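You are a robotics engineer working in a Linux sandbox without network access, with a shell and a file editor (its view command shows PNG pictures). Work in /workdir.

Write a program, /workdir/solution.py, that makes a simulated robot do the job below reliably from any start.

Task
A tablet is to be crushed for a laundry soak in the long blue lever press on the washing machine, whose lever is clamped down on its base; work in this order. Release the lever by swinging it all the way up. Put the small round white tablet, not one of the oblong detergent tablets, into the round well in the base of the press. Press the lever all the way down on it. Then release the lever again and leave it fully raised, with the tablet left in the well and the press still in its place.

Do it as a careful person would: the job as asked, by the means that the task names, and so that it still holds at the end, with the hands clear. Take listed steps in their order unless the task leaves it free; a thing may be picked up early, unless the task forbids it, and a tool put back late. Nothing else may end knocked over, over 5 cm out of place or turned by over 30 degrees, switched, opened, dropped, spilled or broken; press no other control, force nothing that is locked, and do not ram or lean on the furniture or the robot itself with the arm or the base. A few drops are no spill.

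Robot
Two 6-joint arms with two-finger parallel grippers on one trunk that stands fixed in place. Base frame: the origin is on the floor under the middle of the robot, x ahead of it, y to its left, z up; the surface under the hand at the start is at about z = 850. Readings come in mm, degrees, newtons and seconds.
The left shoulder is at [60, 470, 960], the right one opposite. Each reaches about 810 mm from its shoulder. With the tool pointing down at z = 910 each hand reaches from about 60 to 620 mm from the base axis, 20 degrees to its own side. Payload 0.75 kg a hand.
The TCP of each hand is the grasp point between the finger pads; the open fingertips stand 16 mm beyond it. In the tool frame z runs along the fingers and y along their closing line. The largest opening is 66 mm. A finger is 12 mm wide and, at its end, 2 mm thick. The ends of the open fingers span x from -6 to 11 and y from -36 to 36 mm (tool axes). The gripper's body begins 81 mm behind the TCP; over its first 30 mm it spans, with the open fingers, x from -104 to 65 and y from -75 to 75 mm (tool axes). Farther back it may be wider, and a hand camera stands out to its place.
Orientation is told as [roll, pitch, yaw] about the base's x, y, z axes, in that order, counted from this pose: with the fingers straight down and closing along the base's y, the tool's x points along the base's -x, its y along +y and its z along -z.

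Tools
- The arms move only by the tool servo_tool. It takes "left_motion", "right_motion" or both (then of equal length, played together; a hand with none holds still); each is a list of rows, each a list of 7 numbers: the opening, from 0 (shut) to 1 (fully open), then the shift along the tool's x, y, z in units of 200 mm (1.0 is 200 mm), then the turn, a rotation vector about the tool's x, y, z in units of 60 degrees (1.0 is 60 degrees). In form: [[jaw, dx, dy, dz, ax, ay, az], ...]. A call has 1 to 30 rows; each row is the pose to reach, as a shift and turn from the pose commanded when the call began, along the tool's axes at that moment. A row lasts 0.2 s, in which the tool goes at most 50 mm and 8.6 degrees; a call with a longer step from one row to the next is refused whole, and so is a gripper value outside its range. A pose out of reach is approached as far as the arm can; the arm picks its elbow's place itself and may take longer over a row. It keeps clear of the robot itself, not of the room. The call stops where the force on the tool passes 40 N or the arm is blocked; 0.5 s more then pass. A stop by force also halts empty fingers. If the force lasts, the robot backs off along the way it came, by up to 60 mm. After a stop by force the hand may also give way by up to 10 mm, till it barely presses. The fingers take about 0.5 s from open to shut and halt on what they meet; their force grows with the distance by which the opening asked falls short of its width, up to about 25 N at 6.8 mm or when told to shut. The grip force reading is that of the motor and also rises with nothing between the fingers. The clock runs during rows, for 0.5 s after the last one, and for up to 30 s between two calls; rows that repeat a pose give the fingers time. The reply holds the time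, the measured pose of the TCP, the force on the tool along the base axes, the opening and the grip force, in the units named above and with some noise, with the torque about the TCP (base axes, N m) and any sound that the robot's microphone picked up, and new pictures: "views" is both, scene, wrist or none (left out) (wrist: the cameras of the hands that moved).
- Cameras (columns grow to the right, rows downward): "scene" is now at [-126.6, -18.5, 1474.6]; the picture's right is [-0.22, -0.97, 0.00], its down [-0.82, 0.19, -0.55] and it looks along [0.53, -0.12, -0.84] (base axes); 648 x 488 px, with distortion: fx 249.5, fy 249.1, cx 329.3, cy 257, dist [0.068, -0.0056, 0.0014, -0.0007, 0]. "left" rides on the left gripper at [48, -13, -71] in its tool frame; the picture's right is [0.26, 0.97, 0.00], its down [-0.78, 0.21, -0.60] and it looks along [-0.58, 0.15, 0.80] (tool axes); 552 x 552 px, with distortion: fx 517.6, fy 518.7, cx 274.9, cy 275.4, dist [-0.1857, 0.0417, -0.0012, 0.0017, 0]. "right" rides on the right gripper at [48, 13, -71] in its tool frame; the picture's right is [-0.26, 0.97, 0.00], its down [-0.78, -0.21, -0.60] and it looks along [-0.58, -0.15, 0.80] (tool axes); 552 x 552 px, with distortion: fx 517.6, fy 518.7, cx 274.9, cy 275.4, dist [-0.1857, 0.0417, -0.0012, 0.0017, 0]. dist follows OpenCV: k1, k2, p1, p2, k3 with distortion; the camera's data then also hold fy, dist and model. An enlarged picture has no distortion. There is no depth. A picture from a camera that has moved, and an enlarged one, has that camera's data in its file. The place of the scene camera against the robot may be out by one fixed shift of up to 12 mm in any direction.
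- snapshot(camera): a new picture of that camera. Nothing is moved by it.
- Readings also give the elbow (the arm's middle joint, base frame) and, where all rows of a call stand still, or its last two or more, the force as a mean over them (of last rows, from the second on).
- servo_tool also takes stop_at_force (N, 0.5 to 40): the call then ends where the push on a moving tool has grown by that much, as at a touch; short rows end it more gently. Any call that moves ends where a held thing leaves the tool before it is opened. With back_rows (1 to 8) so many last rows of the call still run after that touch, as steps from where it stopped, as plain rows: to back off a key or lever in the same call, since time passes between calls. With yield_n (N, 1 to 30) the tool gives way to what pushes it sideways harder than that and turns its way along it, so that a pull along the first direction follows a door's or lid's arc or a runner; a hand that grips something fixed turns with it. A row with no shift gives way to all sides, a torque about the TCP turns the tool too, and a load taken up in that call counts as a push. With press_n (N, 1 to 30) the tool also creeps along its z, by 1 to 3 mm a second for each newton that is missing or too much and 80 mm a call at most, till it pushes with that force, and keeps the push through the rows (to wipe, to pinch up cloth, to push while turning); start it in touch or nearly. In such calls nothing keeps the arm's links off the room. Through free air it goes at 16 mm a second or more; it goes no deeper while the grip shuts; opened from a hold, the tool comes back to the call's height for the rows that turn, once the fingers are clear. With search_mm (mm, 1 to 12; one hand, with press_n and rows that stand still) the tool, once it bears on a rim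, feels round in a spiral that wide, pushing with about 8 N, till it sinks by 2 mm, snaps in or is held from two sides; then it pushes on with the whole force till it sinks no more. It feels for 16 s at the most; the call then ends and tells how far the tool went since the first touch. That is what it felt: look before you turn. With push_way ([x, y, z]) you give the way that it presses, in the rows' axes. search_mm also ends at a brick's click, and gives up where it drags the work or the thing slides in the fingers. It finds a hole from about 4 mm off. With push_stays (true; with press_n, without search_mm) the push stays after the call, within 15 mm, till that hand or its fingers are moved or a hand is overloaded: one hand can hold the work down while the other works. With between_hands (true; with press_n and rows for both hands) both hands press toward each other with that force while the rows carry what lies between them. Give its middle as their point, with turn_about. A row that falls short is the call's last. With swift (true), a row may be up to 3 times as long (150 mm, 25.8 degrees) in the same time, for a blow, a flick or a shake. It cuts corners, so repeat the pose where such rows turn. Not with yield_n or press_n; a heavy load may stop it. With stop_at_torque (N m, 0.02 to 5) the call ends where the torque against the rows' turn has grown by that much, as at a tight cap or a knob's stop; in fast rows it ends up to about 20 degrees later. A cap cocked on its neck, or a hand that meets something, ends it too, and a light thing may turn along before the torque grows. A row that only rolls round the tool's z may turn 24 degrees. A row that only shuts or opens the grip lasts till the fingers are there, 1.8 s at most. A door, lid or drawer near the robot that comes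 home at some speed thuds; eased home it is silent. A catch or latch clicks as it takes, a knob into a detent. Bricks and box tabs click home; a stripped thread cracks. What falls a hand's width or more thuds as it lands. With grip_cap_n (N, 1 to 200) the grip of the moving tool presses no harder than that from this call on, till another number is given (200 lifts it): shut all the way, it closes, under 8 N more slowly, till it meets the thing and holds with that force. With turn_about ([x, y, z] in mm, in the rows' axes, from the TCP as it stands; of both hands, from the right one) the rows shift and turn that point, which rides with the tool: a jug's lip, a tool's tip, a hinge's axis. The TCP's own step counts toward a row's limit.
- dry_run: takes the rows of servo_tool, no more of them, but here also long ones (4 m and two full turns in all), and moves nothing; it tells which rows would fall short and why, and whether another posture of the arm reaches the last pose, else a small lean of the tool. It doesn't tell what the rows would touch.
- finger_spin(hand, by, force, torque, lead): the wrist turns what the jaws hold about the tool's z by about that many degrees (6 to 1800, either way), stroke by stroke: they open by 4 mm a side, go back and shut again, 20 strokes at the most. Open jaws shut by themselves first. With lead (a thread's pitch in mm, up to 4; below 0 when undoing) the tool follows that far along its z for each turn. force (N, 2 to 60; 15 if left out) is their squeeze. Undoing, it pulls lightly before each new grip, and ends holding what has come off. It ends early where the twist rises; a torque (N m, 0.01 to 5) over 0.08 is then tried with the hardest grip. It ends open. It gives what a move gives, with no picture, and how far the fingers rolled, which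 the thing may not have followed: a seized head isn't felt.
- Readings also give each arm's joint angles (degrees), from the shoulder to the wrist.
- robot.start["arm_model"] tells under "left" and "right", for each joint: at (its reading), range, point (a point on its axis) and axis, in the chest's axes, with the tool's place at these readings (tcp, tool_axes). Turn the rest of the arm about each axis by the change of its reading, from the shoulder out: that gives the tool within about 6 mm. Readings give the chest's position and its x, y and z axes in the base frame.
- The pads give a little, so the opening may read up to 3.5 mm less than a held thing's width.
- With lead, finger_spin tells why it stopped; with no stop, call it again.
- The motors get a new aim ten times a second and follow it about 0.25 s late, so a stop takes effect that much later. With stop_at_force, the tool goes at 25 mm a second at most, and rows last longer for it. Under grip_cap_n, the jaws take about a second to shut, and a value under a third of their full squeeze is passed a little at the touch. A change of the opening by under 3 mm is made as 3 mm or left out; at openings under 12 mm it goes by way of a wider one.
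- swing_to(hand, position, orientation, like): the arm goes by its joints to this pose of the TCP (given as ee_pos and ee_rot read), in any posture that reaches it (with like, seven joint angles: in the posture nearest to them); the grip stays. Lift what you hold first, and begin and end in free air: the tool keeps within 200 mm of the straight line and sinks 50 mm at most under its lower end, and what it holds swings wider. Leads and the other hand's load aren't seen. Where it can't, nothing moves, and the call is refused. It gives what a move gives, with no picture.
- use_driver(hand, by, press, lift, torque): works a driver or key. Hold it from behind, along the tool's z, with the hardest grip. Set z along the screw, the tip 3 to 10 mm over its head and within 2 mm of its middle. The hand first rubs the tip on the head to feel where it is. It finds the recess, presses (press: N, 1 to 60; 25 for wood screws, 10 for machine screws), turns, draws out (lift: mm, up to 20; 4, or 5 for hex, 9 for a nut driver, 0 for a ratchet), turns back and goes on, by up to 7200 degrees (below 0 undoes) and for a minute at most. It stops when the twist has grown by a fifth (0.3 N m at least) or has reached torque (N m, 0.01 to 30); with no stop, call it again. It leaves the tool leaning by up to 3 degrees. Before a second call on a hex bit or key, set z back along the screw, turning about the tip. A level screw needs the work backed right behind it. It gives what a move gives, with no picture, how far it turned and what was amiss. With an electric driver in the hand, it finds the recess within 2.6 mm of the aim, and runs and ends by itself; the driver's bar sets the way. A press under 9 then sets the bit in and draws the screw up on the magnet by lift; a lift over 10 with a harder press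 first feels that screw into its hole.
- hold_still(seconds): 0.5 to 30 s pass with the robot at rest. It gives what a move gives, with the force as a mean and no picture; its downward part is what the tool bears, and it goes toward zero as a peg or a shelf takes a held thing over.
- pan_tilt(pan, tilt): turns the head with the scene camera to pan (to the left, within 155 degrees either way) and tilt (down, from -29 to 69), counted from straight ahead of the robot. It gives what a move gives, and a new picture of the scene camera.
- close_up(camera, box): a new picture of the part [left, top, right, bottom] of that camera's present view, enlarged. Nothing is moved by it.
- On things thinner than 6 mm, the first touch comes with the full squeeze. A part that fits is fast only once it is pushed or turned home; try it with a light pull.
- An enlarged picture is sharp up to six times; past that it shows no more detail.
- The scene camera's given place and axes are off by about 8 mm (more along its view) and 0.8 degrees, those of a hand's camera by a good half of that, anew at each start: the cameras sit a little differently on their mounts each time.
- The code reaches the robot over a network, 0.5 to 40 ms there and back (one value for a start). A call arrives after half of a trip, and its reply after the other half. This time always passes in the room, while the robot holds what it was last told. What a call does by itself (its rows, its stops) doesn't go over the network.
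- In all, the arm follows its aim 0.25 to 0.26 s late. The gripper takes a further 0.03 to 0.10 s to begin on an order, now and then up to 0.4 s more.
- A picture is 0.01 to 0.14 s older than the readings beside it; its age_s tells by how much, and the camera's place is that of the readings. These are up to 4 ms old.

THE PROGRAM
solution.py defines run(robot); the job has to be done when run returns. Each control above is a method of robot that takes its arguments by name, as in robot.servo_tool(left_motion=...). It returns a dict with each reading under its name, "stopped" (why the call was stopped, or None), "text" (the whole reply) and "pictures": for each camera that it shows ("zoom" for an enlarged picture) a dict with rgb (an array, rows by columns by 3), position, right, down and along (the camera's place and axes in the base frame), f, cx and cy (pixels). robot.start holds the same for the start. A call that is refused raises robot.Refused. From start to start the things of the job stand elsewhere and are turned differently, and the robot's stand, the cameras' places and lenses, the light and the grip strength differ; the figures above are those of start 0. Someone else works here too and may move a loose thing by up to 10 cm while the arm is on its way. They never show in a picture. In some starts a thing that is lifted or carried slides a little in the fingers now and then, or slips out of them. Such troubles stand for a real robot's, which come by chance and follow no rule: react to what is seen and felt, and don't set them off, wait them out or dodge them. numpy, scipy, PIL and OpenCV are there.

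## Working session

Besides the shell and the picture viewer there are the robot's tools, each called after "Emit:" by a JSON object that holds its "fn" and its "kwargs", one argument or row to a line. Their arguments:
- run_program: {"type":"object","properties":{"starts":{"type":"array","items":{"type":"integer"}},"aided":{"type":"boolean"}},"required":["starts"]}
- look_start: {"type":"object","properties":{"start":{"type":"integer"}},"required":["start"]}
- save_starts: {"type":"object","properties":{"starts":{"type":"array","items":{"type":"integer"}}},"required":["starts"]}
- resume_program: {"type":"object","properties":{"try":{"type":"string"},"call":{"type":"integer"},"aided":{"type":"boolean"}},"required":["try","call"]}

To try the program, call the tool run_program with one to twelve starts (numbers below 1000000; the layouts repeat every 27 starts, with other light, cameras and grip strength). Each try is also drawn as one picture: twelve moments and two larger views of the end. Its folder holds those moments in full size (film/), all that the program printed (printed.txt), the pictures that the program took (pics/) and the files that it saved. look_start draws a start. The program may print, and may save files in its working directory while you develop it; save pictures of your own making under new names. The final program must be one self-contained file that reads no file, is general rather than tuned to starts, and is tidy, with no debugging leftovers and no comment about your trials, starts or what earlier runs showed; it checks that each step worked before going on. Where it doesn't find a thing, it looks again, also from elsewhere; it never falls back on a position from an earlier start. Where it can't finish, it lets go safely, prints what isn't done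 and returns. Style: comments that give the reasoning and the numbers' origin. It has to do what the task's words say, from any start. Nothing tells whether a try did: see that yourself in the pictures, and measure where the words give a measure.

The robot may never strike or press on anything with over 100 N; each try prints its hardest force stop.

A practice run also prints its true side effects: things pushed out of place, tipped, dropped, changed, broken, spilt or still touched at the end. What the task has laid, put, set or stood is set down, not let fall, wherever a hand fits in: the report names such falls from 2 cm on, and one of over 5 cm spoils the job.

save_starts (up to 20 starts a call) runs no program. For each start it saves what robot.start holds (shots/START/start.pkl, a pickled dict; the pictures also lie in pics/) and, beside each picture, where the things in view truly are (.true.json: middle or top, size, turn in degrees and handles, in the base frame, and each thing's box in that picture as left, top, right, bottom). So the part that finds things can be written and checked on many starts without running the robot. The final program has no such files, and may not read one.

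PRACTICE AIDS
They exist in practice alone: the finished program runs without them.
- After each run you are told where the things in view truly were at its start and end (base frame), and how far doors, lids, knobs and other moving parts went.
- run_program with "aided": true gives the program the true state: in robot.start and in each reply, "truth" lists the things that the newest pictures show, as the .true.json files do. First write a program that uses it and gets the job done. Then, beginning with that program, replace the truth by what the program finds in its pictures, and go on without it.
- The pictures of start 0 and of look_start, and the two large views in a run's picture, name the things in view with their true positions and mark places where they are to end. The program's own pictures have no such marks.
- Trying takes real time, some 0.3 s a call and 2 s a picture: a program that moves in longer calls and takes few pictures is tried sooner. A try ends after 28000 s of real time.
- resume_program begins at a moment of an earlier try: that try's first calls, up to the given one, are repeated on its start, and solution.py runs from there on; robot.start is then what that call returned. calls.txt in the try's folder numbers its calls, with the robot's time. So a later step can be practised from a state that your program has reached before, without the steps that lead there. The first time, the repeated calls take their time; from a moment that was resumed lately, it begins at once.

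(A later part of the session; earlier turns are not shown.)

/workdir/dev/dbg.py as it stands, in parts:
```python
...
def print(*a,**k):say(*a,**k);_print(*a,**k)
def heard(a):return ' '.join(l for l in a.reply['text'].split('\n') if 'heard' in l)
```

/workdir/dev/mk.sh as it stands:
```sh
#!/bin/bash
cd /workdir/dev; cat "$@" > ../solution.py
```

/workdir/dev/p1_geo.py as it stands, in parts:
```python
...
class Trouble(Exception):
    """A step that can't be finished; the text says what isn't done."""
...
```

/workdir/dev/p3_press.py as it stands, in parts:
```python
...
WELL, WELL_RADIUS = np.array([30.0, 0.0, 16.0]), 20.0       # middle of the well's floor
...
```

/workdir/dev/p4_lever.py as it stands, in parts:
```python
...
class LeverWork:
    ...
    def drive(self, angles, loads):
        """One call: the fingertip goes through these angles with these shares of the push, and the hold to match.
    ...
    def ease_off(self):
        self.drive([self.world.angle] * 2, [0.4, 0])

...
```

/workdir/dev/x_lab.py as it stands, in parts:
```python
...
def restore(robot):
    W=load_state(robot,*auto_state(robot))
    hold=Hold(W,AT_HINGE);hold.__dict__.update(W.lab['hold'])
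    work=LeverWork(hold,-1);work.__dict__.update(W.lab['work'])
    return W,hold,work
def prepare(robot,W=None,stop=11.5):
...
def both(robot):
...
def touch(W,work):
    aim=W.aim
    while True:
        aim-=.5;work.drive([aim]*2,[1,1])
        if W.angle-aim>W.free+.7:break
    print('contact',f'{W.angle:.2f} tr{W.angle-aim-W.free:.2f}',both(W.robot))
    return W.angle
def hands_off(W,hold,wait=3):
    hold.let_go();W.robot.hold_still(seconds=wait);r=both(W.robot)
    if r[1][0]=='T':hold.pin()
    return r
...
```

Emit:
{"fn": "resume_program", "kwargs": {
  "try": "121_start35",
  "call": 66,
  "aided": true
}}

```text
start 35: the program ran to its end; ended at 271 s after 181 calls; force stops 0; side effects: none; picture: runs/128_start35/film.png
truly, at the start (base frame, mm): crusher lever middle [487.0, 3.0, 885.0], turned to 0.0 degrees (shut -100.0, open 0.0); tablet middle [480.0, -117.0, 879.0], turned 90.0 degrees; pill crusher top [520.0, 3.0, 863.0], turned -90.0 degrees; gall soap bar middle [480.0, -117.0, 863.0], turned 90.0 degrees; button middle [500.0, 103.0, 852.0], turned 90.0 degrees; pill crusher middle [490.0, 3.0, 872.0], turned -90.0 degrees; washing machine program dial middle [349.0, -115.0, 776.0], turned to -0.0 degrees (shut 0.0, open 315.0); tumble dryer start button middle [337.0, 255.0, 760.0], slid to -0.0 (shut 0.0, open 2.0); washing machine soap drawer middle [440.0, 66.0, 770.0], slid to 0.0 (shut 0.0, open 200.0); washing machine power button middle [357.0, -270.0, 760.0], slid to -0.0 (shut 0.0, open 2.0)
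truly, at the end (base frame, mm): crusher lever middle [486.0, 2.0, 900.0], turned to -10.2 degrees (shut -100.0, open 0.0); tablet middle [-24666.0, 40740.0, -99997.0], turned 97.0 degrees; pill crusher top [517.0, 3.0, 863.0], turned -87.0 degrees; pill crusher middle [487.0, 2.0, 872.0], turned -87.0 degrees; button middle [500.0, 103.0, 852.0], turned 90.0 degrees; gall soap bar middle [482.0, -118.0, 863.0], turned 91.0 degrees; dosing cup middle [650.0, 143.0, 880.0], turned 90.0 degrees; washing machine program dial middle [349.0, -115.0, 776.0], turned to -0.0 degrees (shut 0.0, open 315.0); washing machine soap drawer middle [440.0, 66.0, 770.0], slid to 0.0 (shut 0.0, open 200.0); cleaning cloth middle [518.0, 352.0, 853.0], its own corners [[629.0, 238.0, 854.0], [634.0, 455.0, 853.0], [414.0, 462.0, 854.0], [409.0, 244.0, 853.0]], 100% lying open; laundry liquid bottle middle [750.0, 23.0, 959.0], turned -90.0 degrees; bottle cap middle [750.0, 23.0, 1063.0], turned -90.0 degrees; tumble dryer start button middle [337.0, 255.0, 760.0], slid to -0.0 (shut 0.0, open 2.0); washing machine power button middle [357.0, -270.0, 760.0], slid to -0.0 (shut 0.0, open 2.0); tumble dryer power button middle [337.0, 360.0, 760.0], slid to -0.0 (shut 0.0, open 2.0); face cloth middle [777.0, 352.0, 853.0], its own corners [[877.0, 249.0, 853.0], [882.0, 446.0, 854.0], [684.0, 452.0, 854.0], [678.0, 255.0, 854.0]], 100% lying open
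truly, parts that move: crusher lever turns from -100 (shut) to 0 (open) degrees: 0 at the start, -100 to 0 on the way, -10.2 at the end; washing machine program dial turns from 0 (shut) to 315 (open) degrees: -0 at the start, -0 to -0 on the way, -0 at the end; tumble dryer start button slides from 0 (shut) to 2 (open) mm: -0 at the start, -0 to -0 on the way, -0 at the end; washing machine soap drawer slides from 0 (shut) to 200 (open) mm: 0 at the start, 0 to 0 on the way, 0 at the end; washing machine power button slides from 0 (shut) to 2 (open) mm: -0 at the start, -0 to -0 on the way, -0 at the end; tumble dryer power button slides from 0 (shut) to 2 (open) mm: -0 at the start, -0 to -0 on the way, -0 at the end; tumble dryer program dial turns from 0 (shut) to 315 (open) degrees: -0 at the start, -0 to -0 on the way, -0 at the end; washing machine start button slides from 0 (shut) to 2 (open) mm: -0 at the start, -0 to -0 on the way, -0 at the end
[30.1  1.  19. ] (-100.0, 'T30,0/0')
f3135 free 0.20 [-0.58, 0.04, 0.23, -0.3, 0.07, -0.07, 0.34, 0.24, 0.2, 0.09] -13.0 felt 13.24
lab 183
contact 10.63 tr0.78 (-10.3, 'T30,0/2')
e1 | 10.56 x0.93 F20 -10.1 T30,0/2  | 10.48 x0.85 F20 -10.1 T29,0/3  | off -10.5 T29,0/0 | free -10.4 T29,1/0
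e1.5 | 10.36 x1.23 F22 -9.8 T29,0/3  | 10.24 x1.12 F21 -9.7 T29,1/3  | off -10.2 T29,0/1 | free -10.2 POWDER
```

Emit:
{"fn": "resume_program", "kwargs": {
  "try": "121_start38",
  "call": 65,
  "aided": true
}}

```text
start 38: the program ran to its end; ended at 223 s after 132 calls; force stops 0; side effects: none; picture: runs/129_start38/film.png
truly, at the start (base frame, mm): crusher lever middle [382.0, 0.0, 885.0], turned to 0.0 degrees (shut -100.0, open 0.0); tablet middle [375.0, -120.0, 879.0], turned 90.0 degrees; pill crusher top [415.0, 0.0, 863.0], turned -90.0 degrees; gall soap bar middle [375.0, -120.0, 863.0], turned 90.0 degrees; button middle [395.0, 100.0, 852.0], turned 90.0 degrees; pill crusher middle [385.0, 0.0, 872.0], turned -90.0 degrees; washing machine program dial middle [299.0, -65.0, 776.0], turned to -0.0 degrees (shut 0.0, open 315.0); bottle cap middle [645.0, 20.0, 1063.0], turned -90.0 degrees; dosing cup middle [545.0, 140.0, 880.0], turned 90.0 degrees; washing machine soap drawer middle [390.0, 116.0, 770.0], slid to 0.0 (shut 0.0, open 200.0); sponge middle [500.0, -280.0, 866.0]; washing machine power button middle [307.0, -220.0, 760.0], slid to -0.0 (shut 0.0, open 2.0); laundry liquid bottle middle [645.0, 20.0, 959.0], turned -90.0 degrees; tumble dryer start button middle [287.0, 305.0, 760.0], slid to -0.0 (shut 0.0, open 2.0); washing machine start button middle [307.0, -325.0, 760.0], slid to -0.0 (shut 0.0, open 2.0)
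truly, at the end (base frame, mm): crusher lever middle [388.0, -2.0, 900.0], turned to -10.3 degrees (shut -100.0, open 0.0); tablet middle [-24700.0, 40800.0, -99997.0], turned 96.0 degrees; pill crusher top [420.0, -2.0, 863.0], turned -91.0 degrees; pill crusher middle [390.0, -2.0, 872.0], turned -91.0 degrees; button middle [395.0, 100.0, 852.0], turned 90.0 degrees; gall soap bar middle [375.0, -118.0, 863.0], turned 90.0 degrees; washing machine program dial middle [299.0, -65.0, 776.0], turned to -0.0 degrees (shut 0.0, open 315.0); dosing cup middle [545.0, 140.0, 880.0], turned 90.0 degrees; washing machine soap drawer middle [390.0, 116.0, 770.0], slid to 0.0 (shut 0.0, open 200.0); washing machine power button middle [307.0, -220.0, 760.0], slid to -0.0 (shut 0.0, open 2.0); cleaning cloth middle [468.0, 402.0, 853.0], its own corners [[579.0, 288.0, 854.0], [584.0, 505.0, 853.0], [364.0, 512.0, 854.0], [359.0, 294.0, 853.0]], 100% lying open; laundry liquid bottle middle [645.0, 20.0, 959.0], turned -90.0 degrees; bottle cap middle [645.0, 20.0, 1063.0], turned -90.0 degrees; tumble dryer start button middle [287.0, 305.0, 760.0], slid to -0.0 (shut 0.0, open 2.0); sponge middle [500.0, -280.0, 866.0]; tumble dryer power button middle [287.0, 410.0, 760.0], slid to -0.0 (shut 0.0, open 2.0)
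truly, parts that move: crusher lever turns from -100 (shut) to 0 (open) degrees: 0 at the start, -100 to 0 on the way, -10.3 at the end; washing machine program dial turns from 0 (shut) to 315 (open) degrees: -0 at the start, -0 to -0 on the way, -0 at the end; washing machine soap drawer slides from 0 (shut) to 200 (open) mm: 0 at the start, 0 to 0 on the way, 0 at the end; washing machine power button slides from 0 (shut) to 2 (open) mm: -0 at the start, -0 to -0 on the way, -0 at the end; tumble dryer start button slides from 0 (shut) to 2 (open) mm: -0 at the start, -0 to -0 on the way, -0 at the end; washing machine start button slides from 0 (shut) to 2 (open) mm: -0 at the start, -0 to -0 on the way, -0 at the end; tumble dryer power button slides from 0 (shut) to 2 (open) mm: -0 at the start, -0 to -0 on the way, -0 at the end; washer tap turns from 0 (shut) to 90 (open) degrees: 90 at the start, 90 to 90 on the way, 90 at the end
[30.5  1.  19. ] (-100.0, 'T31,0/0')
f1956 free -0.27 [-0.37, -0.13, -0.07, -0.27, -0.35, -0.19, -0.14, -0.27, -0.28] -12.3 felt 12.83
lab 167
contact 10.84 tr0.99 (-10.1, 'T30,1/3')
e1 | 10.89 x1.05 F13 -10.1 T30,1/2  | 10.81 x0.97 F14 -10.0 T29,1/3  | off -10.3 T29,1/1 | free -10.3 POWDER
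```

```bash
cd /workdir; ls runs/121_start35/tab_* runs/121_start40/tab_*.jpg; python - <<'EOF'
from PIL import Image
import glob
fs=['runs/121_start35/tab_03.jpg','runs/121_start35/tab_04.jpg','runs/121_start36/tab_04.jpg','runs/121_start37/tab_04.jpg','runs/121_start39/tab_04.jpg','runs/121_start40/tab_04.jpg']
W=Image.new('RGB',(1500,1000))
for i,f in enumerate(fs):
    im=Image.open(f).crop((100,60,450,410)).resize((500,500),Image.LANCZOS);W.paste(im,(i%3*500,i//3*500))
W.save('pics/heaps.png')
EOF
```

```text
runs/121_start35/tab_01.jpg
runs/121_start35/tab_01.pkl
runs/121_start35/tab_02.jpg
runs/121_start35/tab_02.pkl
runs/121_start35/tab_03.jpg
runs/121_start35/tab_03.pkl
runs/121_start35/tab_04.jpg
runs/121_start35/tab_04.pkl
runs/121_start35/tab_05.jpg
runs/121_start35/tab_05.pkl
runs/121_start35/tab_06.jpg
runs/121_start35/tab_06.pkl
runs/121_start35/tab_07.jpg
runs/121_start35/tab_07.pkl
runs/121_start35/tab_08.jpg
runs/121_start35/tab_08.pkl
runs/121_start35/tab_09.jpg
runs/121_start35/tab_09.pkl
runs/121_start40/tab_01.jpg
runs/121_start40/tab_02.jpg
runs/121_start40/tab_03.jpg
runs/121_start40/tab_04.jpg
```

View /workdir/pics/heaps.png

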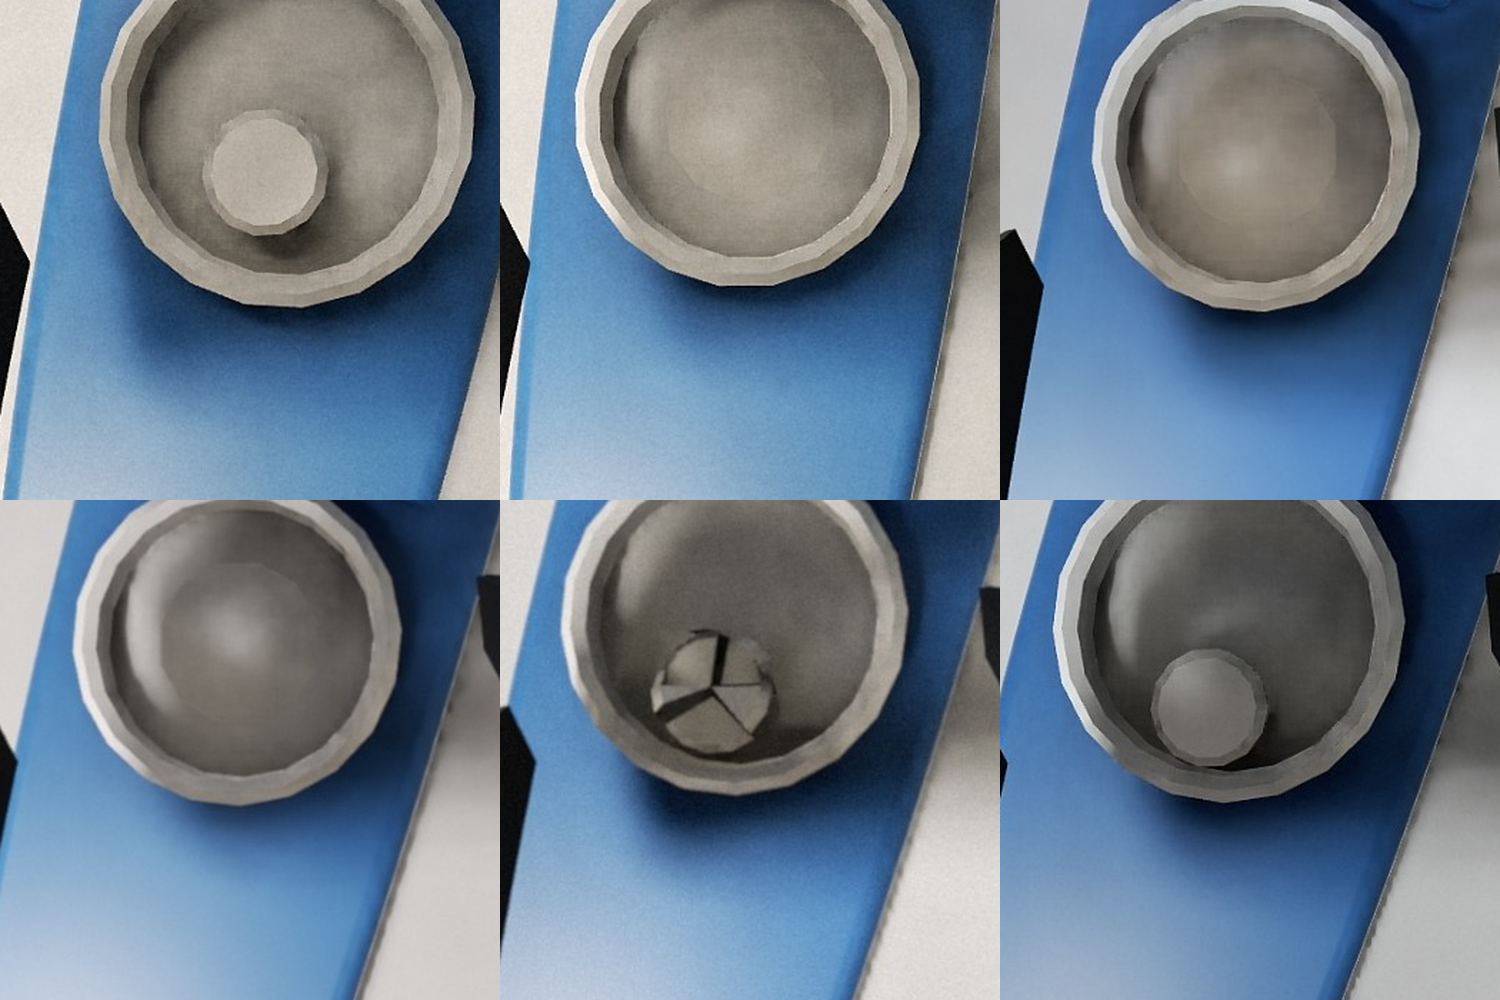

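```bash
cd /workdir/dev; cat >> x_lab.py <<'EOF'
def gentle(W,hold,work,c,levels,rows=4):
    for e in levels:
        a=c-W.free-e;top=c-W.free+.8
        work.drive([top]*6+[(top+a)/2]+[a]*rows,[.1,.25,.45,.65,.85]+[1]*(2+rows))
        r=both(W.robot);s=f' {W.angle:.2f} x{W.angle-a-W.free:.2f} {r[0]} {r[1]} {heard(W.right)}'
        work.drive([W.angle]*5,[.8,.6,.4,.2,0]);r=both(W.robot);s+=f' | off {r[0]} {r[1]}'
        r=hands_off(W,hold);print(f'e{e}{s} | {r[1][:1]}')
        if r[1] in('POWDER','BROKEN') or -r[0]<c-2.5 or -r[0]>c+1:return
EOF
cat > e74.py <<'EOF'
SEAT=WELL.copy()
def press_down(W):
    W,hold,work=prepare(W.robot,W,13)
    c=touch(W,work);work.ease_off()
    gentle(W,hold,work,c,[1,1.5,2,2.5,3,3.5,4,4.5,5,6])
    raise Trouble('end')
EOF
sed -i 's/if W.angle-aim>W.free+.7:break/if W.angle-aim>W.free+.55 and lev(W.robot)>-11:break/; s/,np.round(tr,2).tolist(),lev(W.robot),f.felt {W.angle:.2f}.)/)/' x_lab.py
./mk.sh p1_geo.py p2_arm.py p3_press.py p4_lever.py p5_tablet.py p6_main.py dbg.py h55.py x_pulse.py x_lab.py e74.py
```

```text
(no output)
```

Emit:
{"fn": "run_program", "kwargs": {
  "starts": [66,67,62,65,41,42,43,44],
  "aided": true
}}

```text
start 66: the program ran to its end; ended at 300 s after 255 calls; force stops 0; side effects: none; picture: runs/130_start66/film.png
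truly, at the start (base frame, mm): crusher lever middle [471.0, 0.0, 885.0], turned to 0.0 degrees (shut -100.0, open 0.0); tablet middle [464.0, -120.0, 879.0], turned 90.0 degrees; pill crusher top [504.0, 0.0, 863.0], turned -90.0 degrees; gall soap bar middle [464.0, -120.0, 863.0], turned 90.0 degrees; button middle [484.0, 100.0, 852.0], turned 90.0 degrees; pill crusher middle [474.0, 0.0, 872.0], turned -90.0 degrees; washing machine program dial middle [299.0, -65.0, 776.0], turned to -0.0 degrees (shut 0.0, open 315.0); washing machine soap drawer middle [390.0, 116.0, 770.0], slid to 0.0 (shut 0.0, open 200.0); sponge middle [500.0, -280.0, 866.0]; washing machine power button middle [307.0, -220.0, 760.0], slid to -0.0 (shut 0.0, open 2.0); tumble dryer start button middle [287.0, 305.0, 760.0], slid to -0.0 (shut 0.0, open 2.0); washing machine start button middle [307.0, -325.0, 760.0], slid to -0.0 (shut 0.0, open 2.0)
truly, at the end (base frame, mm): crusher lever middle [471.0, 3.0, 901.0], turned to -10.5 degrees (shut -100.0, open 0.0); tablet middle [-24700.0, 40800.0, -99997.0], turned 98.0 degrees; pill crusher top [502.0, 4.0, 863.0], turned -88.0 degrees; sponge middle [500.0, -280.0, 866.0]; cleaning cloth middle [468.0, 402.0, 853.0], its own corners [[579.0, 288.0, 854.0], [584.0, 505.0, 853.0], [364.0, 512.0, 854.0], [359.0, 294.0, 853.0]], 100% lying open; gall soap bar middle [465.0, -116.0, 863.0], turned 90.0 degrees; button middle [484.0, 100.0, 852.0], turned 90.0 degrees; dosing cup middle [634.0, 140.0, 880.0], turned 90.0 degrees; washing machine start button middle [307.0, -325.0, 760.0], slid to -0.0 (shut 0.0, open 2.0); tumble dryer start button middle [287.0, 305.0, 760.0], slid to -0.0 (shut 0.0, open 2.0); washing machine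 power button middle [307.0, -220.0, 760.0], slid to -0.0 (shut 0.0, open 2.0); spray bottle trigger middle [840.0, -263.0, 1075.0], turned to -0.0 degrees (shut 0.0, open 20.0); pill crusher middle [472.0, 3.0, 872.0], turned -88.0 degrees; bottle cap middle [734.0, 20.0, 1063.0], turned -90.0 degrees; tumble dryer power button middle [287.0, 410.0, 760.0], slid to -0.0 (shut 0.0, open 2.0); washing machine soap drawer middle [390.0, 116.0, 770.0], slid to 0.0 (shut 0.0, open 200.0)
truly, parts that move: crusher lever turns from -100 (shut) to 0 (open) degrees: 0 at the start, -100 to 0 on the way, -10.5 at the end; washing machine program dial turns from 0 (shut) to 315 (open) degrees: -0 at the start, -0 to -0 on the way, -0 at the end; washing machine soap drawer slides from 0 (shut) to 200 (open) mm: 0 at the start, 0 to 0 on the way, 0 at the end; washing machine power button slides from 0 (shut) to 2 (open) mm: -0 at the start, -0 to -0 on the way, -0 at the end; tumble dryer start button slides from 0 (shut) to 2 (open) mm: -0 at the start, -0 to -0 on the way, -0 at the end; washing machine start button slides from 0 (shut) to 2 (open) mm: -0 at the start, -0 to -0 on the way, -0 at the end; tumble dryer power button slides from 0 (shut) to 2 (open) mm: -0 at the start, -0 to -0 on the way, -0 at the end; spray bottle trigger turns from 0 (shut) to 20 (open) degrees: -0 at the start, -0 to -0 on the way, -0 at the end
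f2476 free -0.00
lab 174
contact 11.24 tr1.25 (-10.9, 'T32,-1/2')
e1 10.94 x0.70 -10.7 T32,-1/3  | off -10.9 T31,-1/1 | T
e1.5 10.92 x1.18 -10.4 T31,-2/3  | off -10.7 T31,-2/2 | T
e2 10.61 x1.37 -10.2 T30,-1/3  | off -10.6 T30,-1/1 | P
Stopped, as end. Not done: press the lever down on it; release the lever again; see that the tablet has stayed in the well.

start 67: the program ran to its end; ended at 247 s after 216 calls; force stops 0; side effects: none; picture: runs/130_start67/film.png
truly, at the start (base frame, mm): crusher lever middle [448.0, 0.0, 885.0], turned to 0.0 degrees (shut -100.0, open 0.0); tablet middle [441.0, -120.0, 879.0], turned 90.0 degrees; pill crusher top [481.0, 0.0, 863.0], turned -90.0 degrees; gall soap bar middle [441.0, -120.0, 863.0], turned 90.0 degrees; button middle [461.0, 100.0, 852.0], turned 90.0 degrees; pill crusher middle [451.0, 0.0, 872.0], turned -90.0 degrees; washing machine program dial middle [349.0, -65.0, 776.0], turned to -0.0 degrees (shut 0.0, open 315.0); washing machine power button middle [357.0, -220.0, 760.0], slid to -0.0 (shut 0.0, open 2.0); washing machine soap drawer middle [440.0, 116.0, 770.0], slid to 0.0 (shut 0.0, open 200.0); sponge middle [550.0, -280.0, 866.0]; dosing cup middle [611.0, 140.0, 880.0], turned 90.0 degrees; tumble dryer start button middle [337.0, 305.0, 760.0], slid to -0.0 (shut 0.0, open 2.0)
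truly, at the end (base frame, mm): crusher lever middle [452.0, -1.0, 901.0], turned to -10.9 degrees (shut -100.0, open 0.0); tablet middle [-24650.0, 40800.0, -99997.0], turned 97.0 degrees; pill crusher top [483.0, -1.0, 863.0], turned -89.0 degrees; sponge middle [550.0, -280.0, 866.0]; cleaning cloth middle [518.0, 402.0, 853.0], its own corners [[629.0, 288.0, 854.0], [634.0, 505.0, 853.0], [414.0, 512.0, 854.0], [409.0, 294.0, 853.0]], 100% lying open; gall soap bar middle [441.0, -115.0, 863.0], turned 90.0 degrees; button middle [461.0, 100.0, 852.0], turned 90.0 degrees; dosing cup middle [611.0, 140.0, 880.0], turned 90.0 degrees; spray bottle trigger middle [817.0, -263.0, 1075.0], turned to -0.0 degrees (shut 0.0, open 20.0); washing machine start button middle [357.0, -325.0, 760.0], slid to -0.0 (shut 0.0, open 2.0); washing machine power button middle [357.0, -220.0, 760.0], slid to -0.0 (shut 0.0, open 2.0); bottle cap middle [711.0, 20.0, 1063.0], turned -90.0 degrees; detergent tablet middle [710.0, -230.0, 861.0], turned 102.0 degrees; pill crusher middle [453.0, -1.0, 872.0], turned -89.0 degrees; washing machine soap drawer middle [440.0, 116.0, 770.0], slid to 0.0 (shut 0.0, open 200.0); detergent tablet middle [710.0, -170.0, 861.0], turned 108.0 degrees
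truly, parts that move: crusher lever turns from -100 (shut) to 0 (open) degrees: 0 at the start, -100 to 0 on the way, -10.9 at the end; washing machine program dial turns from 0 (shut) to 315 (open) degrees: -0 at the start, -0 to -0 on the way, -0 at the end; washing machine power button slides from 0 (shut) to 2 (open) mm: -0 at the start, -0 to -0 on the way, -0 at the end; washing machine soap drawer slides from 0 (shut) to 200 (open) mm: 0 at the start, 0 to 0 on the way, 0 at the end; tumble dryer start button slides from 0 (shut) to 2 (open) mm: -0 at the start, -0 to -0 on the way, -0 at the end; tumble dryer power button slides from 0 (shut) to 2 (open) mm: -0 at the start, -0 to -0 on the way, -0 at the end; washing machine start button slides from 0 (shut) to 2 (open) mm: -0 at the start, -0 to -0 on the way, -0 at the end; spray bottle trigger turns from 0 (shut) to 20 (open) degrees: -0 at the start, -0 to -0 on the way, -0 at the end
f3066 free -0.01
lab 190
contact 10.97 tr0.81 (-10.8, 'T32,0/2')
e1 10.55 x0.58 -10.5 T32,0/3  | off -10.9 T31,0/1 | P
Stopped, as end. Not done: press the lever down on it; release the lever again; see that the tablet has stayed in the well.

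start 62: the program ran to its end; ended at 324 s after 276 calls; force stops 0; side effects: none; picture: runs/130_start62/film.png
truly, at the start (base frame, mm): crusher lever middle [487.0, 3.0, 885.0], turned to 0.0 degrees (shut -100.0, open 0.0); tablet middle [480.0, -117.0, 879.0], turned 90.0 degrees; pill crusher top [520.0, 3.0, 863.0], turned -90.0 degrees; gall soap bar middle [480.0, -117.0, 863.0], turned 90.0 degrees; button middle [500.0, 103.0, 852.0], turned 90.0 degrees; pill crusher middle [490.0, 3.0, 872.0], turned -90.0 degrees; washing machine program dial middle [349.0, -115.0, 776.0], turned to -0.0 degrees (shut 0.0, open 315.0); sponge middle [550.0, -330.0, 866.0]; washing machine power button middle [357.0, -270.0, 760.0], slid to -0.0 (shut 0.0, open 2.0); washing machine soap drawer middle [440.0, 66.0, 770.0], slid to 0.0 (shut 0.0, open 200.0); tumble dryer start button middle [337.0, 255.0, 760.0], slid to -0.0 (shut 0.0, open 2.0); washing machine start button middle [357.0, -375.0, 760.0], slid to -0.0 (shut 0.0, open 2.0)
truly, at the end (base frame, mm): crusher lever middle [484.0, 4.0, 899.0], turned to -9.8 degrees (shut -100.0, open 0.0); tablet middle [-24650.0, 40750.0, -99997.0], turned 99.0 degrees; pill crusher top [516.0, 7.0, 863.0], turned -84.0 degrees; sponge middle [550.0, -330.0, 866.0]; cleaning cloth middle [518.0, 352.0, 853.0], its own corners [[629.0, 238.0, 854.0], [634.0, 455.0, 853.0], [414.0, 462.0, 854.0], [409.0, 244.0, 853.0]], 100% lying open; gall soap bar middle [483.0, -117.0, 863.0], turned 90.0 degrees; button middle [500.0, 103.0, 852.0], turned 90.0 degrees; dosing cup middle [650.0, 143.0, 880.0], turned 90.0 degrees; washing machine power button middle [357.0, -270.0, 760.0], slid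 to -0.0 (shut 0.0, open 2.0); tumble dryer start button middle [337.0, 255.0, 760.0], slid to -0.0 (shut 0.0, open 2.0); tumble dryer power button middle [337.0, 360.0, 760.0], slid to -0.0 (shut 0.0, open 2.0); washing machine start button middle [357.0, -375.0, 760.0], slid to -0.0 (shut 0.0, open 2.0); pill crusher middle [486.0, 4.0, 872.0], turned -84.0 degrees; washing machine program dial middle [349.0, -115.0, 776.0], turned to -0.0 degrees (shut 0.0, open 315.0); bottle cap middle [750.0, 23.0, 1063.0], turned -90.0 degrees
truly, parts that move: crusher lever turns from -100 (shut) to 0 (open) degrees: 0 at the start, -100 to 0 on the way, -9.8 at the end; washing machine program dial turns from 0 (shut) to 315 (open) degrees: -0 at the start, -0 to -0 on the way, -0 at the end; washing machine power button slides from 0 (shut) to 2 (open) mm: -0 at the start, -0 to -0 on the way, -0 at the end; washing machine soap drawer slides from 0 (shut) to 200 (open) mm: 0 at the start, 0 to 0 on the way, 0 at the end; tumble dryer start button slides from 0 (shut) to 2 (open) mm: -0 at the start, -0 to -0 on the way, -0 at the end; washing machine start button slides from 0 (shut) to 2 (open) mm: -0 at the start, -0 to -0 on the way, -0 at the end; tumble dryer power button slides from 0 (shut) to 2 (open) mm: -0 at the start, -0 to -0 on the way, -0 at the end; tumble dryer program dial turns from 0 (shut) to 315 (open) degrees: -0 at the start, -0 to -0 on the way, -0 at the end
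f3277 free -0.66
lab 177
contact 10.77 tr0.69 (-10.5, 'T29,-0/0')
e1 10.15 x0.38 -9.9 T29,-0/2  | off -10.1 T29,-0/1 | T
e1.5 10.02 x0.75 -9.7 T28,-1/3  | off -10.0 T28,-1/2 | T
e2 9.82 x1.06 -9.6 T28,-0/3  | off -9.9 T28,-0/2 | T
e2.5 9.50 x1.23 -9.3 T27,-0/3  | off -9.8 T27,-0/1 | P
Stopped, as end. Not done: press the lever down on it; release the lever again; see that the tablet has stayed in the well.

start 65: the program ran to its end; ended at 266 s after 225 calls; force stops 1, the hardest at 40 N; side effects: none; picture: runs/130_start65/film.png
truly, at the start (base frame, mm): crusher lever middle [382.0, 0.0, 885.0], turned to 0.0 degrees (shut -100.0, open 0.0); tablet middle [375.0, -120.0, 879.0], turned 90.0 degrees; pill crusher top [415.0, 0.0, 863.0], turned -90.0 degrees; gall soap bar middle [375.0, -120.0, 863.0], turned 90.0 degrees; button middle [395.0, 100.0, 852.0], turned 90.0 degrees; pill crusher middle [385.0, 0.0, 872.0], turned -90.0 degrees; bottle cap middle [645.0, 20.0, 1063.0], turned -90.0 degrees; washing machine program dial middle [299.0, -65.0, 776.0], turned to -0.0 degrees (shut 0.0, open 315.0); dosing cup middle [545.0, 140.0, 880.0], turned 90.0 degrees; washing machine soap drawer middle [390.0, 116.0, 770.0], slid to 0.0 (shut 0.0, open 200.0); sponge middle [500.0, -280.0, 866.0]; washing machine power button middle [307.0, -220.0, 760.0], slid to -0.0 (shut 0.0, open 2.0); laundry liquid bottle middle [645.0, 20.0, 959.0], turned -90.0 degrees; washing machine start button middle [307.0, -325.0, 760.0], slid to -0.0 (shut 0.0, open 2.0)
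truly, at the end (base frame, mm): crusher lever middle [382.0, -1.0, 900.0], turned to -10.2 degrees (shut -100.0, open 0.0); tablet middle [-24716.0, 40790.0, -99997.0], turned 95.0 degrees; pill crusher top [414.0, 1.0, 863.0], turned -87.0 degrees; sponge middle [500.0, -280.0, 866.0]; cleaning cloth middle [468.0, 402.0, 853.0], its own corners [[579.0, 288.0, 854.0], [584.0, 505.0, 853.0], [364.0, 512.0, 854.0], [359.0, 294.0, 853.0]], 100% lying open; spray bottle trigger middle [751.0, -263.0, 1075.0], turned to -0.0 degrees (shut 0.0, open 20.0); gall soap bar middle [375.0, -117.0, 863.0], turned 90.0 degrees; dosing cup middle [545.0, 140.0, 880.0], turned 90.0 degrees; bottle cap middle [645.0, 20.0, 1063.0], turned -90.0 degrees; button middle [395.0, 100.0, 852.0], turned 90.0 degrees; detergent tablet middle [644.0, -230.0, 861.0], turned 102.0 degrees; spray bottle middle [745.0, -299.0, 985.0], turned -100.0 degrees; detergent tablet middle [644.0, -170.0, 861.0], turned 108.0 degrees; tablet tub middle [665.0, -200.0, 872.0], turned 90.0 degrees; detergent tablet middle [686.0, -230.0, 861.0], turned 90.0 degrees; washing machine start button middle [307.0, -325.0, 760.0], slid to -0.0 (shut 0.0, open 2.0)
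truly, parts that move: crusher lever turns from -100 (shut) to 0 (open) degrees: 0 at the start, -100 to 0 on the way, -10.2 at the end; washing machine program dial turns from 0 (shut) to 315 (open) degrees: -0 at the start, -0 to -0 on the way, -0 at the end; washing machine soap drawer slides from 0 (shut) to 200 (open) mm: 0 at the start, 0 to 0 on the way, 0 at the end; washing machine power button slides from 0 (shut) to 2 (open) mm: -0 at the start, -0 to -0 on the way, -0 at the end; washing machine start button slides from 0 (shut) to 2 (open) mm: -0 at the start, -0 to -0 on the way, -0 at the end; tumble dryer start button slides from 0 (shut) to 2 (open) mm: -0 at the start, -0 to -0 on the way, -0 at the end; tumble dryer power button slides from 0 (shut) to 2 (open) mm: -0 at the start, -0 to -0 on the way, -0 at the end; spray bottle trigger turns from 0 (shut) to 20 (open) degrees: -0 at the start, -0 to -0 on the way, -0 at the end
f3197 free -0.60
lab 191
contact 10.46 tr0.82 (-10.0, 'T29,0/3')
e1 10.24 x0.78 -9.8 T29,0/3  | off -10.2 T29,0/1 | P
Stopped, as end. Not done: press the lever down on it; release the lever again; see that the tablet has stayed in the well.

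start 41: the program ran to its end; ended at 247 s after 211 calls; force stops 0; side effects: none; picture: runs/130_start41/film.png
truly, at the start (base frame, mm): crusher lever middle [437.0, -25.0, 885.0], turned to 0.0 degrees (shut -100.0, open 0.0); tablet middle [430.0, -145.0, 879.0], turned 90.0 degrees; pill crusher top [470.0, -25.0, 863.0], turned -90.0 degrees; gall soap bar middle [430.0, -145.0, 863.0], turned 90.0 degrees; button middle [450.0, 75.0, 852.0], turned 90.0 degrees; sponge middle [500.0, -280.0, 866.0]; pill crusher middle [440.0, -25.0, 872.0], turned -90.0 degrees; washing machine power button middle [307.0, -220.0, 760.0], slid to -0.0 (shut 0.0, open 2.0); washing machine program dial middle [299.0, -65.0, 776.0], turned to -0.0 degrees (shut 0.0, open 315.0); washing machine soap drawer middle [390.0, 116.0, 770.0], slid to 0.0 (shut 0.0, open 200.0); washing machine start button middle [307.0, -325.0, 760.0], slid to -0.0 (shut 0.0, open 2.0); dosing cup middle [600.0, 115.0, 880.0], turned 90.0 degrees; tumble dryer start button middle [287.0, 305.0, 760.0], slid to -0.0 (shut 0.0, open 2.0)
truly, at the end (base frame, mm): crusher lever middle [436.0, -23.0, 901.0], turned to -10.7 degrees (shut -100.0, open 0.0); tablet middle [-24700.0, 40800.0, -99997.0], turned 99.0 degrees; pill crusher top [468.0, -22.0, 863.0], turned -89.0 degrees; sponge middle [500.0, -280.0, 866.0]; cleaning cloth middle [468.0, 402.0, 853.0], its own corners [[579.0, 288.0, 854.0], [584.0, 505.0, 853.0], [364.0, 512.0, 854.0], [359.0, 294.0, 853.0]], 100% lying open; gall soap bar middle [431.0, -144.0, 863.0], turned 90.0 degrees; button middle [450.0, 75.0, 852.0], turned 90.0 degrees; dosing cup middle [600.0, 115.0, 880.0], turned 90.0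 degrees; spray bottle trigger middle [807.0, -288.0, 1075.0], turned to -0.0 degrees (shut 0.0, open 20.0); pill crusher middle [438.0, -23.0, 872.0], turned -89.0 degrees; detergent tablet middle [699.0, -255.0, 861.0], turned 102.0 degrees; bottle cap middle [700.0, -5.0, 1063.0], turned -90.0 degrees; washing machine start button middle [307.0, -325.0, 760.0], slid to -0.0 (shut 0.0, open 2.0); detergent tablet middle [699.0, -195.0, 861.0], turned 108.0 degrees; washing machine power button middle [307.0, -220.0, 760.0], slid to -0.0 (shut 0.0, open 2.0); tablet tub middle [720.0, -225.0, 872.0], turned 90.0 degrees
truly, parts that move: crusher lever turns from -100 (shut) to 0 (open) degrees: 0 at the start, -100 to 0 on the way, -10.7 at the end; washing machine power button slides from 0 (shut) to 2 (open) mm: -0 at the start, -0 to -0 on the way, -0 at the end; washing machine program dial turns from 0 (shut) to 315 (open) degrees: -0 at the start, -0 to -0 on the way, -0 at the end; washing machine soap drawer slides from 0 (shut) to 200 (open) mm: 0 at the start, 0 to 0 on the way, 0 at the end; washing machine start button slides from 0 (shut) to 2 (open) mm: -0 at the start, -0 to -0 on the way, -0 at the end; tumble dryer start button slides from 0 (shut) to 2 (open) mm: -0 at the start, -0 to -0 on the way, -0 at the end; tumble dryer power button slides from 0 (shut) to 2 (open) mm: -0 at the start, -0 to -0 on the way, -0 at the end; spray bottle trigger turns from 0 (shut) to 20 (open) degrees: -0 at the start, -0 to -0 on the way, -0 at the end
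f4281 free -0.03
lab 179
contact 11.76 tr0.88 (-10.2, 'T31,1/5')
e1 11.53 x0.78 -9.9 T31,1/4  | off -10.7 T31,0/1 | P
Stopped, as end. Not done: press the lever down on it; release the lever again; see that the tablet has stayed in the well.

start 42: the program ran to its end; ended at 277 s after 232 calls; force stops 0; side effects: none; picture: runs/130_start42/film.png
truly, at the start (base frame, mm): crusher lever middle [437.0, 43.0, 885.0], turned to 0.0 degrees (shut -100.0, open 0.0); tablet middle [430.0, -77.0, 879.0], turned 90.0 degrees; pill crusher top [470.0, 43.0, 863.0], turned -90.0 degrees; gall soap bar middle [430.0, -77.0, 863.0], turned 90.0 degrees; button middle [450.0, 143.0, 852.0], turned 90.0 degrees; pill crusher middle [440.0, 43.0, 872.0], turned -90.0 degrees; washing machine program dial middle [299.0, -65.0, 776.0], turned to -0.0 degrees (shut 0.0, open 315.0); washing machine soap drawer middle [390.0, 116.0, 770.0], slid to 0.0 (shut 0.0, open 200.0); sponge middle [500.0, -280.0, 866.0]; washing machine power button middle [307.0, -220.0, 760.0], slid to -0.0 (shut 0.0, open 2.0); tumble dryer start button middle [287.0, 305.0, 760.0], slid to -0.0 (shut 0.0, open 2.0); dosing cup middle [600.0, 183.0, 880.0], turned 90.0 degrees
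truly, at the end (base frame, mm): crusher lever middle [444.0, 41.0, 900.0], turned to -10.5 degrees (shut -100.0, open 0.0); tablet middle [-24700.0, 40800.0, -99997.0], turned 94.0 degrees; pill crusher top [476.0, 41.0, 863.0], turned -89.0 degrees; sponge middle [500.0, -280.0, 866.0]; cleaning cloth middle [468.0, 402.0, 853.0], its own corners [[579.0, 288.0, 854.0], [584.0, 505.0, 853.0], [364.0, 512.0, 854.0], [359.0, 294.0, 853.0]], 100% lying open; button middle [450.0, 143.0, 852.0], turned 90.0 degrees; dosing cup middle [600.0, 183.0, 880.0], turned 90.0 degrees; gall soap bar middle [431.0, -75.0, 863.0], turned 90.0 degrees; bottle cap middle [700.0, 63.0, 1063.0], turned -90.0 degrees; spray bottle trigger middle [807.0, -220.0, 1075.0], turned to -0.0 degrees (shut 0.0, open 20.0); pill crusher middle [446.0, 41.0, 872.0], turned -89.0 degrees; detergent tablet middle [699.0, -187.0, 861.0], turned 102.0 degrees; laundry liquid bottle middle [700.0, 63.0, 959.0], turned -90.0 degrees; washing machine soap drawer middle [390.0, 116.0, 770.0], slid to 0.0 (shut 0.0, open 200.0); spray bottle middle [800.0, -257.0, 985.0], turned -100.0 degrees
truly, parts that move: crusher lever turns from -100 (shut) to 0 (open) degrees: 0 at the start, -100 to 0 on the way, -10.5 at the end; washing machine program dial turns from 0 (shut) to 315 (open) degrees: -0 at the start, -0 to -0 on the way, -0 at the end; washing machine soap drawer slides from 0 (shut) to 200 (open) mm: 0 at the start, 0 to 0 on the way, 0 at the end; washing machine power button slides from 0 (shut) to 2 (open) mm: -0 at the start, -0 to -0 on the way, -0 at the end; tumble dryer start button slides from 0 (shut) to 2 (open) mm: -0 at the start, -0 to -0 on the way, -0 at the end; tumble dryer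 power button slides from 0 (shut) to 2 (open) mm: -0 at the start, -0 to -0 on the way, -0 at the end; washing machine start button slides from 0 (shut) to 2 (open) mm: -0 at the start, -0 to -0 on the way, -0 at the end; spray bottle trigger turns from 0 (shut) to 20 (open) degrees: -0 at the start, -0 to -0 on the way, -0 at the end
f1783 free -0.47
lab 181
contact 11.33 tr0.72 (-10.5, 'T31,0/2')
e1 11.19 x0.86 -10.3 T30,0/3  | off -10.7 T30,0/0 | T
e1.5 11.04 x1.22 -10.0 T30,-1/3  | off -10.5 T30,0/1 | P
Stopped, as end. Not done: press the lever down on it; release the lever again; see that the tablet has stayed in the well.

start 43: the program ran to its end; ended at 353 s after 300 calls; force stops 0; side effects: none; picture: runs/130_start43/film.png
truly, at the start (base frame, mm): crusher lever middle [472.0, -50.0, 885.0], turned to 0.0 degrees (shut -100.0, open 0.0); tablet middle [465.0, -170.0, 879.0], turned 90.0 degrees; pill crusher top [505.0, -50.0, 863.0], turned -90.0 degrees; gall soap bar middle [465.0, -170.0, 863.0], turned 90.0 degrees; cleaning cloth middle [468.0, 352.0, 853.0], its own corners [[579.0, 238.0, 854.0], [584.0, 455.0, 853.0], [364.0, 462.0, 854.0], [359.0, 244.0, 853.0]], 100% lying open; pill crusher middle [475.0, -50.0, 872.0], turned -90.0 degrees; face cloth middle [438.0, 632.0, 853.0], its own corners [[537.0, 528.0, 853.0], [543.0, 725.0, 853.0], [344.0, 732.0, 853.0], [338.0, 535.0, 853.0]], 100% lying open; sponge middle [500.0, -330.0, 866.0]; tumble dryer program dial middle [279.0, 515.0, 776.0], turned to -0.0 degrees (shut 0.0, open 315.0); washing machine program dial middle [299.0, -115.0, 776.0], turned to -0.0 degrees (shut 0.0, open 315.0); washing machine power button middle [307.0, -270.0, 760.0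], slid to -0.0 (shut 0.0, open 2.0); tumble dryer power button middle [287.0, 360.0, 760.0], slid to -0.0 (shut 0.0, open 2.0); button middle [485.0, 50.0, 852.0], turned 90.0 degrees; washing machine start button middle [307.0, -375.0, 760.0], slid to -0.0 (shut 0.0, open 2.0)
truly, at the end (base frame, mm): crusher lever middle [470.0, -46.0, 900.0], turned to -10.0 degrees (shut -100.0, open 0.0); tablet middle [-24700.0, 40750.0, -99997.0], turned 102.0 degrees; pill crusher top [501.0, -45.0, 863.0], turned -89.0 degrees; sponge middle [500.0, -330.0, 866.0]; cleaning cloth middle [468.0, 352.0, 853.0], its own corners [[579.0, 238.0, 854.0], [584.0, 455.0, 853.0], [364.0, 462.0, 854.0], [359.0, 244.0, 853.0]], 100% lying open; gall soap bar middle [467.0, -168.0, 863.0], turned 90.0 degrees; pill crusher middle [471.0, -46.0, 872.0], turned -89.0 degrees; button middle [485.0, 50.0, 852.0], turned 90.0 degrees; washing machine power button middle [307.0, -270.0, 760.0], slid to -0.0 (shut 0.0, open 2.0); dosing cup middle [635.0, 90.0, 880.0], turned 90.0 degrees; washing machine start button middle [307.0, -375.0, 760.0], slid to -0.0 (shut 0.0, open 2.0); bottle cap middle [735.0, -30.0, 1063.0], turned -90.0 degrees; spray bottle trigger middle [842.0, -313.0, 1075.0], turned to -0.0 degrees (shut 0.0, open 20.0); tumble dryer start button middle [287.0, 255.0, 760.0], slid to -0.0 (shut 0.0, open 2.0); detergent tablet middle [734.0, -280.0, 861.0], turned 102.0 degrees; tumble dryer power button middle [287.0, 360.0, 760.0], slid to -0.0 (shut 0.0, open 2.0)
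truly, parts that move: crusher lever turns from -100 (shut) to 0 (open) degrees: 0 at the start, -100 to 0 on the way, -10 at the end; tumble dryer program dial turns from 0 (shut) to 315 (open) degrees: -0 at the start, -0 to -0 on the way, -0 at the end; washing machine program dial turns from 0 (shut) to 315 (open) degrees: -0 at the start, -0 to -0 on the way, -0 at the end; washing machine power button slides from 0 (shut) to 2 (open) mm: -0 at the start, -0 to -0 on the way, -0 at the end; tumble dryer power button slides from 0 (shut) to 2 (open) mm: -0 at the start, -0 to -0 on the way, -0 at the end; washing machine start button slides from 0 (shut) to 2 (open) mm: -0 at the start, -0 to -0 on the way, -0 at the end; tumble dryer start button slides from 0 (shut) to 2 (open) mm: -0 at the start, -0 to -0 on the way, -0 at the end; spray bottle trigger turns from 0 (shut) to 20 (open) degrees: -0 at the start, -0 to -0 on the way, -0 at the end
f2381 free -0.94
lab 176
contact 11.27 tr0.59 (-10.8, 'T31,1/1')
e1 11.04 x0.77 -10.4 T31,1/2  | off -10.6 T31,1/1 | T
e1.5 10.87 x1.10 -10.3 T31,0/2  | off -10.5 T30,0/1 | T
e2 10.74 x1.47 -10.0 T30,0/3  | off -10.3 T29,0/1 | T
e2.5 10.53 x1.75 -9.8 T29,1/3  | off -10.1 T28,2/1 | T
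e3 10.15 x1.88 -9.5 T28,1/4  | off -10.0 T28,1/1 | P
Stopped, as end. Not done: press the lever down on it; release the lever again; see that the tablet has stayed in the well.

start 44: the program ran to its end; ended at 282 s after 235 calls; force stops 0; side effects: none; picture: runs/130_start44/film.png
truly, at the start (base frame, mm): crusher lever middle [397.0, -50.0, 885.0], turned to 0.0 degrees (shut -100.0, open 0.0); tablet middle [390.0, -170.0, 879.0], turned 90.0 degrees; pill crusher top [430.0, -50.0, 863.0], turned -90.0 degrees; gall soap bar middle [390.0, -170.0, 863.0], turned 90.0 degrees; pill crusher middle [400.0, -50.0, 872.0], turned -90.0 degrees; cleaning cloth middle [468.0, 352.0, 853.0], its own corners [[579.0, 238.0, 854.0], [584.0, 455.0, 853.0], [364.0, 462.0, 854.0], [359.0, 244.0, 853.0]], 100% lying open; face cloth middle [438.0, 632.0, 853.0], its own corners [[537.0, 528.0, 853.0], [543.0, 725.0, 853.0], [344.0, 732.0, 853.0], [338.0, 535.0, 853.0]], 100% lying open; tumble dryer program dial middle [279.0, 515.0, 776.0], turned to -0.0 degrees (shut 0.0, open 315.0); washing machine program dial middle [299.0, -115.0, 776.0], turned to -0.0 degrees (shut 0.0, open 315.0); sponge middle [500.0, -330.0, 866.0]; button middle [410.0, 50.0, 852.0], turned 90.0 degrees; bottle cap middle [660.0, -30.0, 1063.0], turned -90.0 degrees; washing machine power button middle [307.0, -270.0, 760.0], slid to -0.0 (shut 0.0, open 2.0); washing machine start button middle [307.0, -375.0, 760.0], slid to -0.0 (shut 0.0, open 2.0); laundry liquid bottle middle [660.0, -30.0, 959.0], turned -90.0 degrees
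truly, at the end (base frame, mm): crusher lever middle [402.0, -52.0, 900.0], turned to -10.2 degrees (shut -100.0, open 0.0); tablet middle [-24700.0, 40750.0, -99997.0], turned 100.0 degrees; pill crusher top [433.0, -52.0, 863.0], turned -91.0 degrees; sponge middle [500.0, -330.0, 866.0]; cleaning cloth middle [468.0, 352.0, 853.0], its own corners [[579.0, 238.0, 854.0], [584.0, 455.0, 853.0], [364.0, 462.0, 854.0], [359.0, 244.0, 853.0]], 100% lying open; gall soap bar middle [391.0, -169.0, 863.0], turned 90.0 degrees; spray bottle trigger middle [766.0, -313.0, 1075.0], turned to -0.0 degrees (shut 0.0, open 20.0); bottle cap middle [660.0, -30.0, 1063.0], turned -90.0 degrees; dosing cup middle [560.0, 90.0, 880.0], turned 90.0 degrees; detergent tablet middle [659.0, -280.0, 861.0], turned 102.0 degrees; pill crusher middle [403.0, -52.0, 872.0], turned -91.0 degrees; detergent tablet middle [659.0, -220.0, 861.0], turned 108.0 degrees; button middle [410.0, 50.0, 852.0], turned 90.0 degrees; tablet tub middle [680.0, -250.0, 872.0], turned 90.0 degrees; spray bottle middle [759.0, -350.0, 985.0], turned -100.0 degrees; detergent tablet middle [701.0, -280.0, 861.0], turned 90.0 degrees
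truly, parts that move: crusher lever turns from -100 (shut) to 0 (open) degrees: 0 at the start, -100 to 0 on the way, -10.2 at the end; tumble dryer program dial turns from 0 (shut) to 315 (open) degrees: -0 at the start, -0 to -0 on the way, -0 at the end; washing machine program dial turns from 0 (shut) to 315 (open) degrees: -0 at the start, -0 to -0 on the way, -0 at the end; washing machine power button slides from 0 (shut) to 2 (open) mm: -0 at the start, -0 to -0 on the way, -0 at the end; washing machine start button slides from 0 (shut) to 2 (open) mm: -0 at the start, -0 to -0 on the way, -0 at the end; spray bottle trigger turns from 0 (shut) to 20 (open) degrees: -0 at the start, -0 to -0 on the way, -0 at the end; washing machine soap drawer slides from 0 (shut) to 200 (open) mm: 0 at the start, 0 to 0 on the way, 0 at the end; tumble dryer power button slides from 0 (shut) to 2 (open) mm: -0 at the start, -0 to -0 on the way, -0 at the end
f2256 free -0.12
lab 183
contact 11.33 tr0.60 (-10.5, 'T30,-1/1')
e1 11.06 x0.73 -10.2 T30,0/2  | off -10.4 T30,0/0 | T
e1.5 10.82 x0.99 -9.8 T29,-0/3  | off -10.3 T29,-0/0 | P
Stopped, as end. Not done: press the lever down on it; release the lever again; see that the tablet has stayed in the well.
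```

```bash
cd /workdir/dev; cat > e75.py <<'EOF'
def run(robot):
    W,hold,work=restore(robot);robot=W.robot
    aim=W.aim;s=''
    for k in range(30):
        aim-=.4;ok=work.drive([aim]*2,[1,1]);h=heard(W.right)
        x=W.angle-aim-W.free
        if x>.4 or not ok:
            r=both(robot);s+=f'x{x:.1f} {r[0]} {r[1]} {h}; '
            if not ok or r[1]=='BROKEN' or x>6:break
    print(s)
    work.drive([W.angle]*5,[.8,.6,.4,.2,0]);print(both(robot),heard(W.right),hands_off(W,hold))
EOF
./mk.sh p1_geo.py p2_arm.py p3_press.py p4_lever.py p5_tablet.py p6_main.py dbg.py h55.py x_pulse.py x_lab.py e75.py
```

```text
(no output)
```

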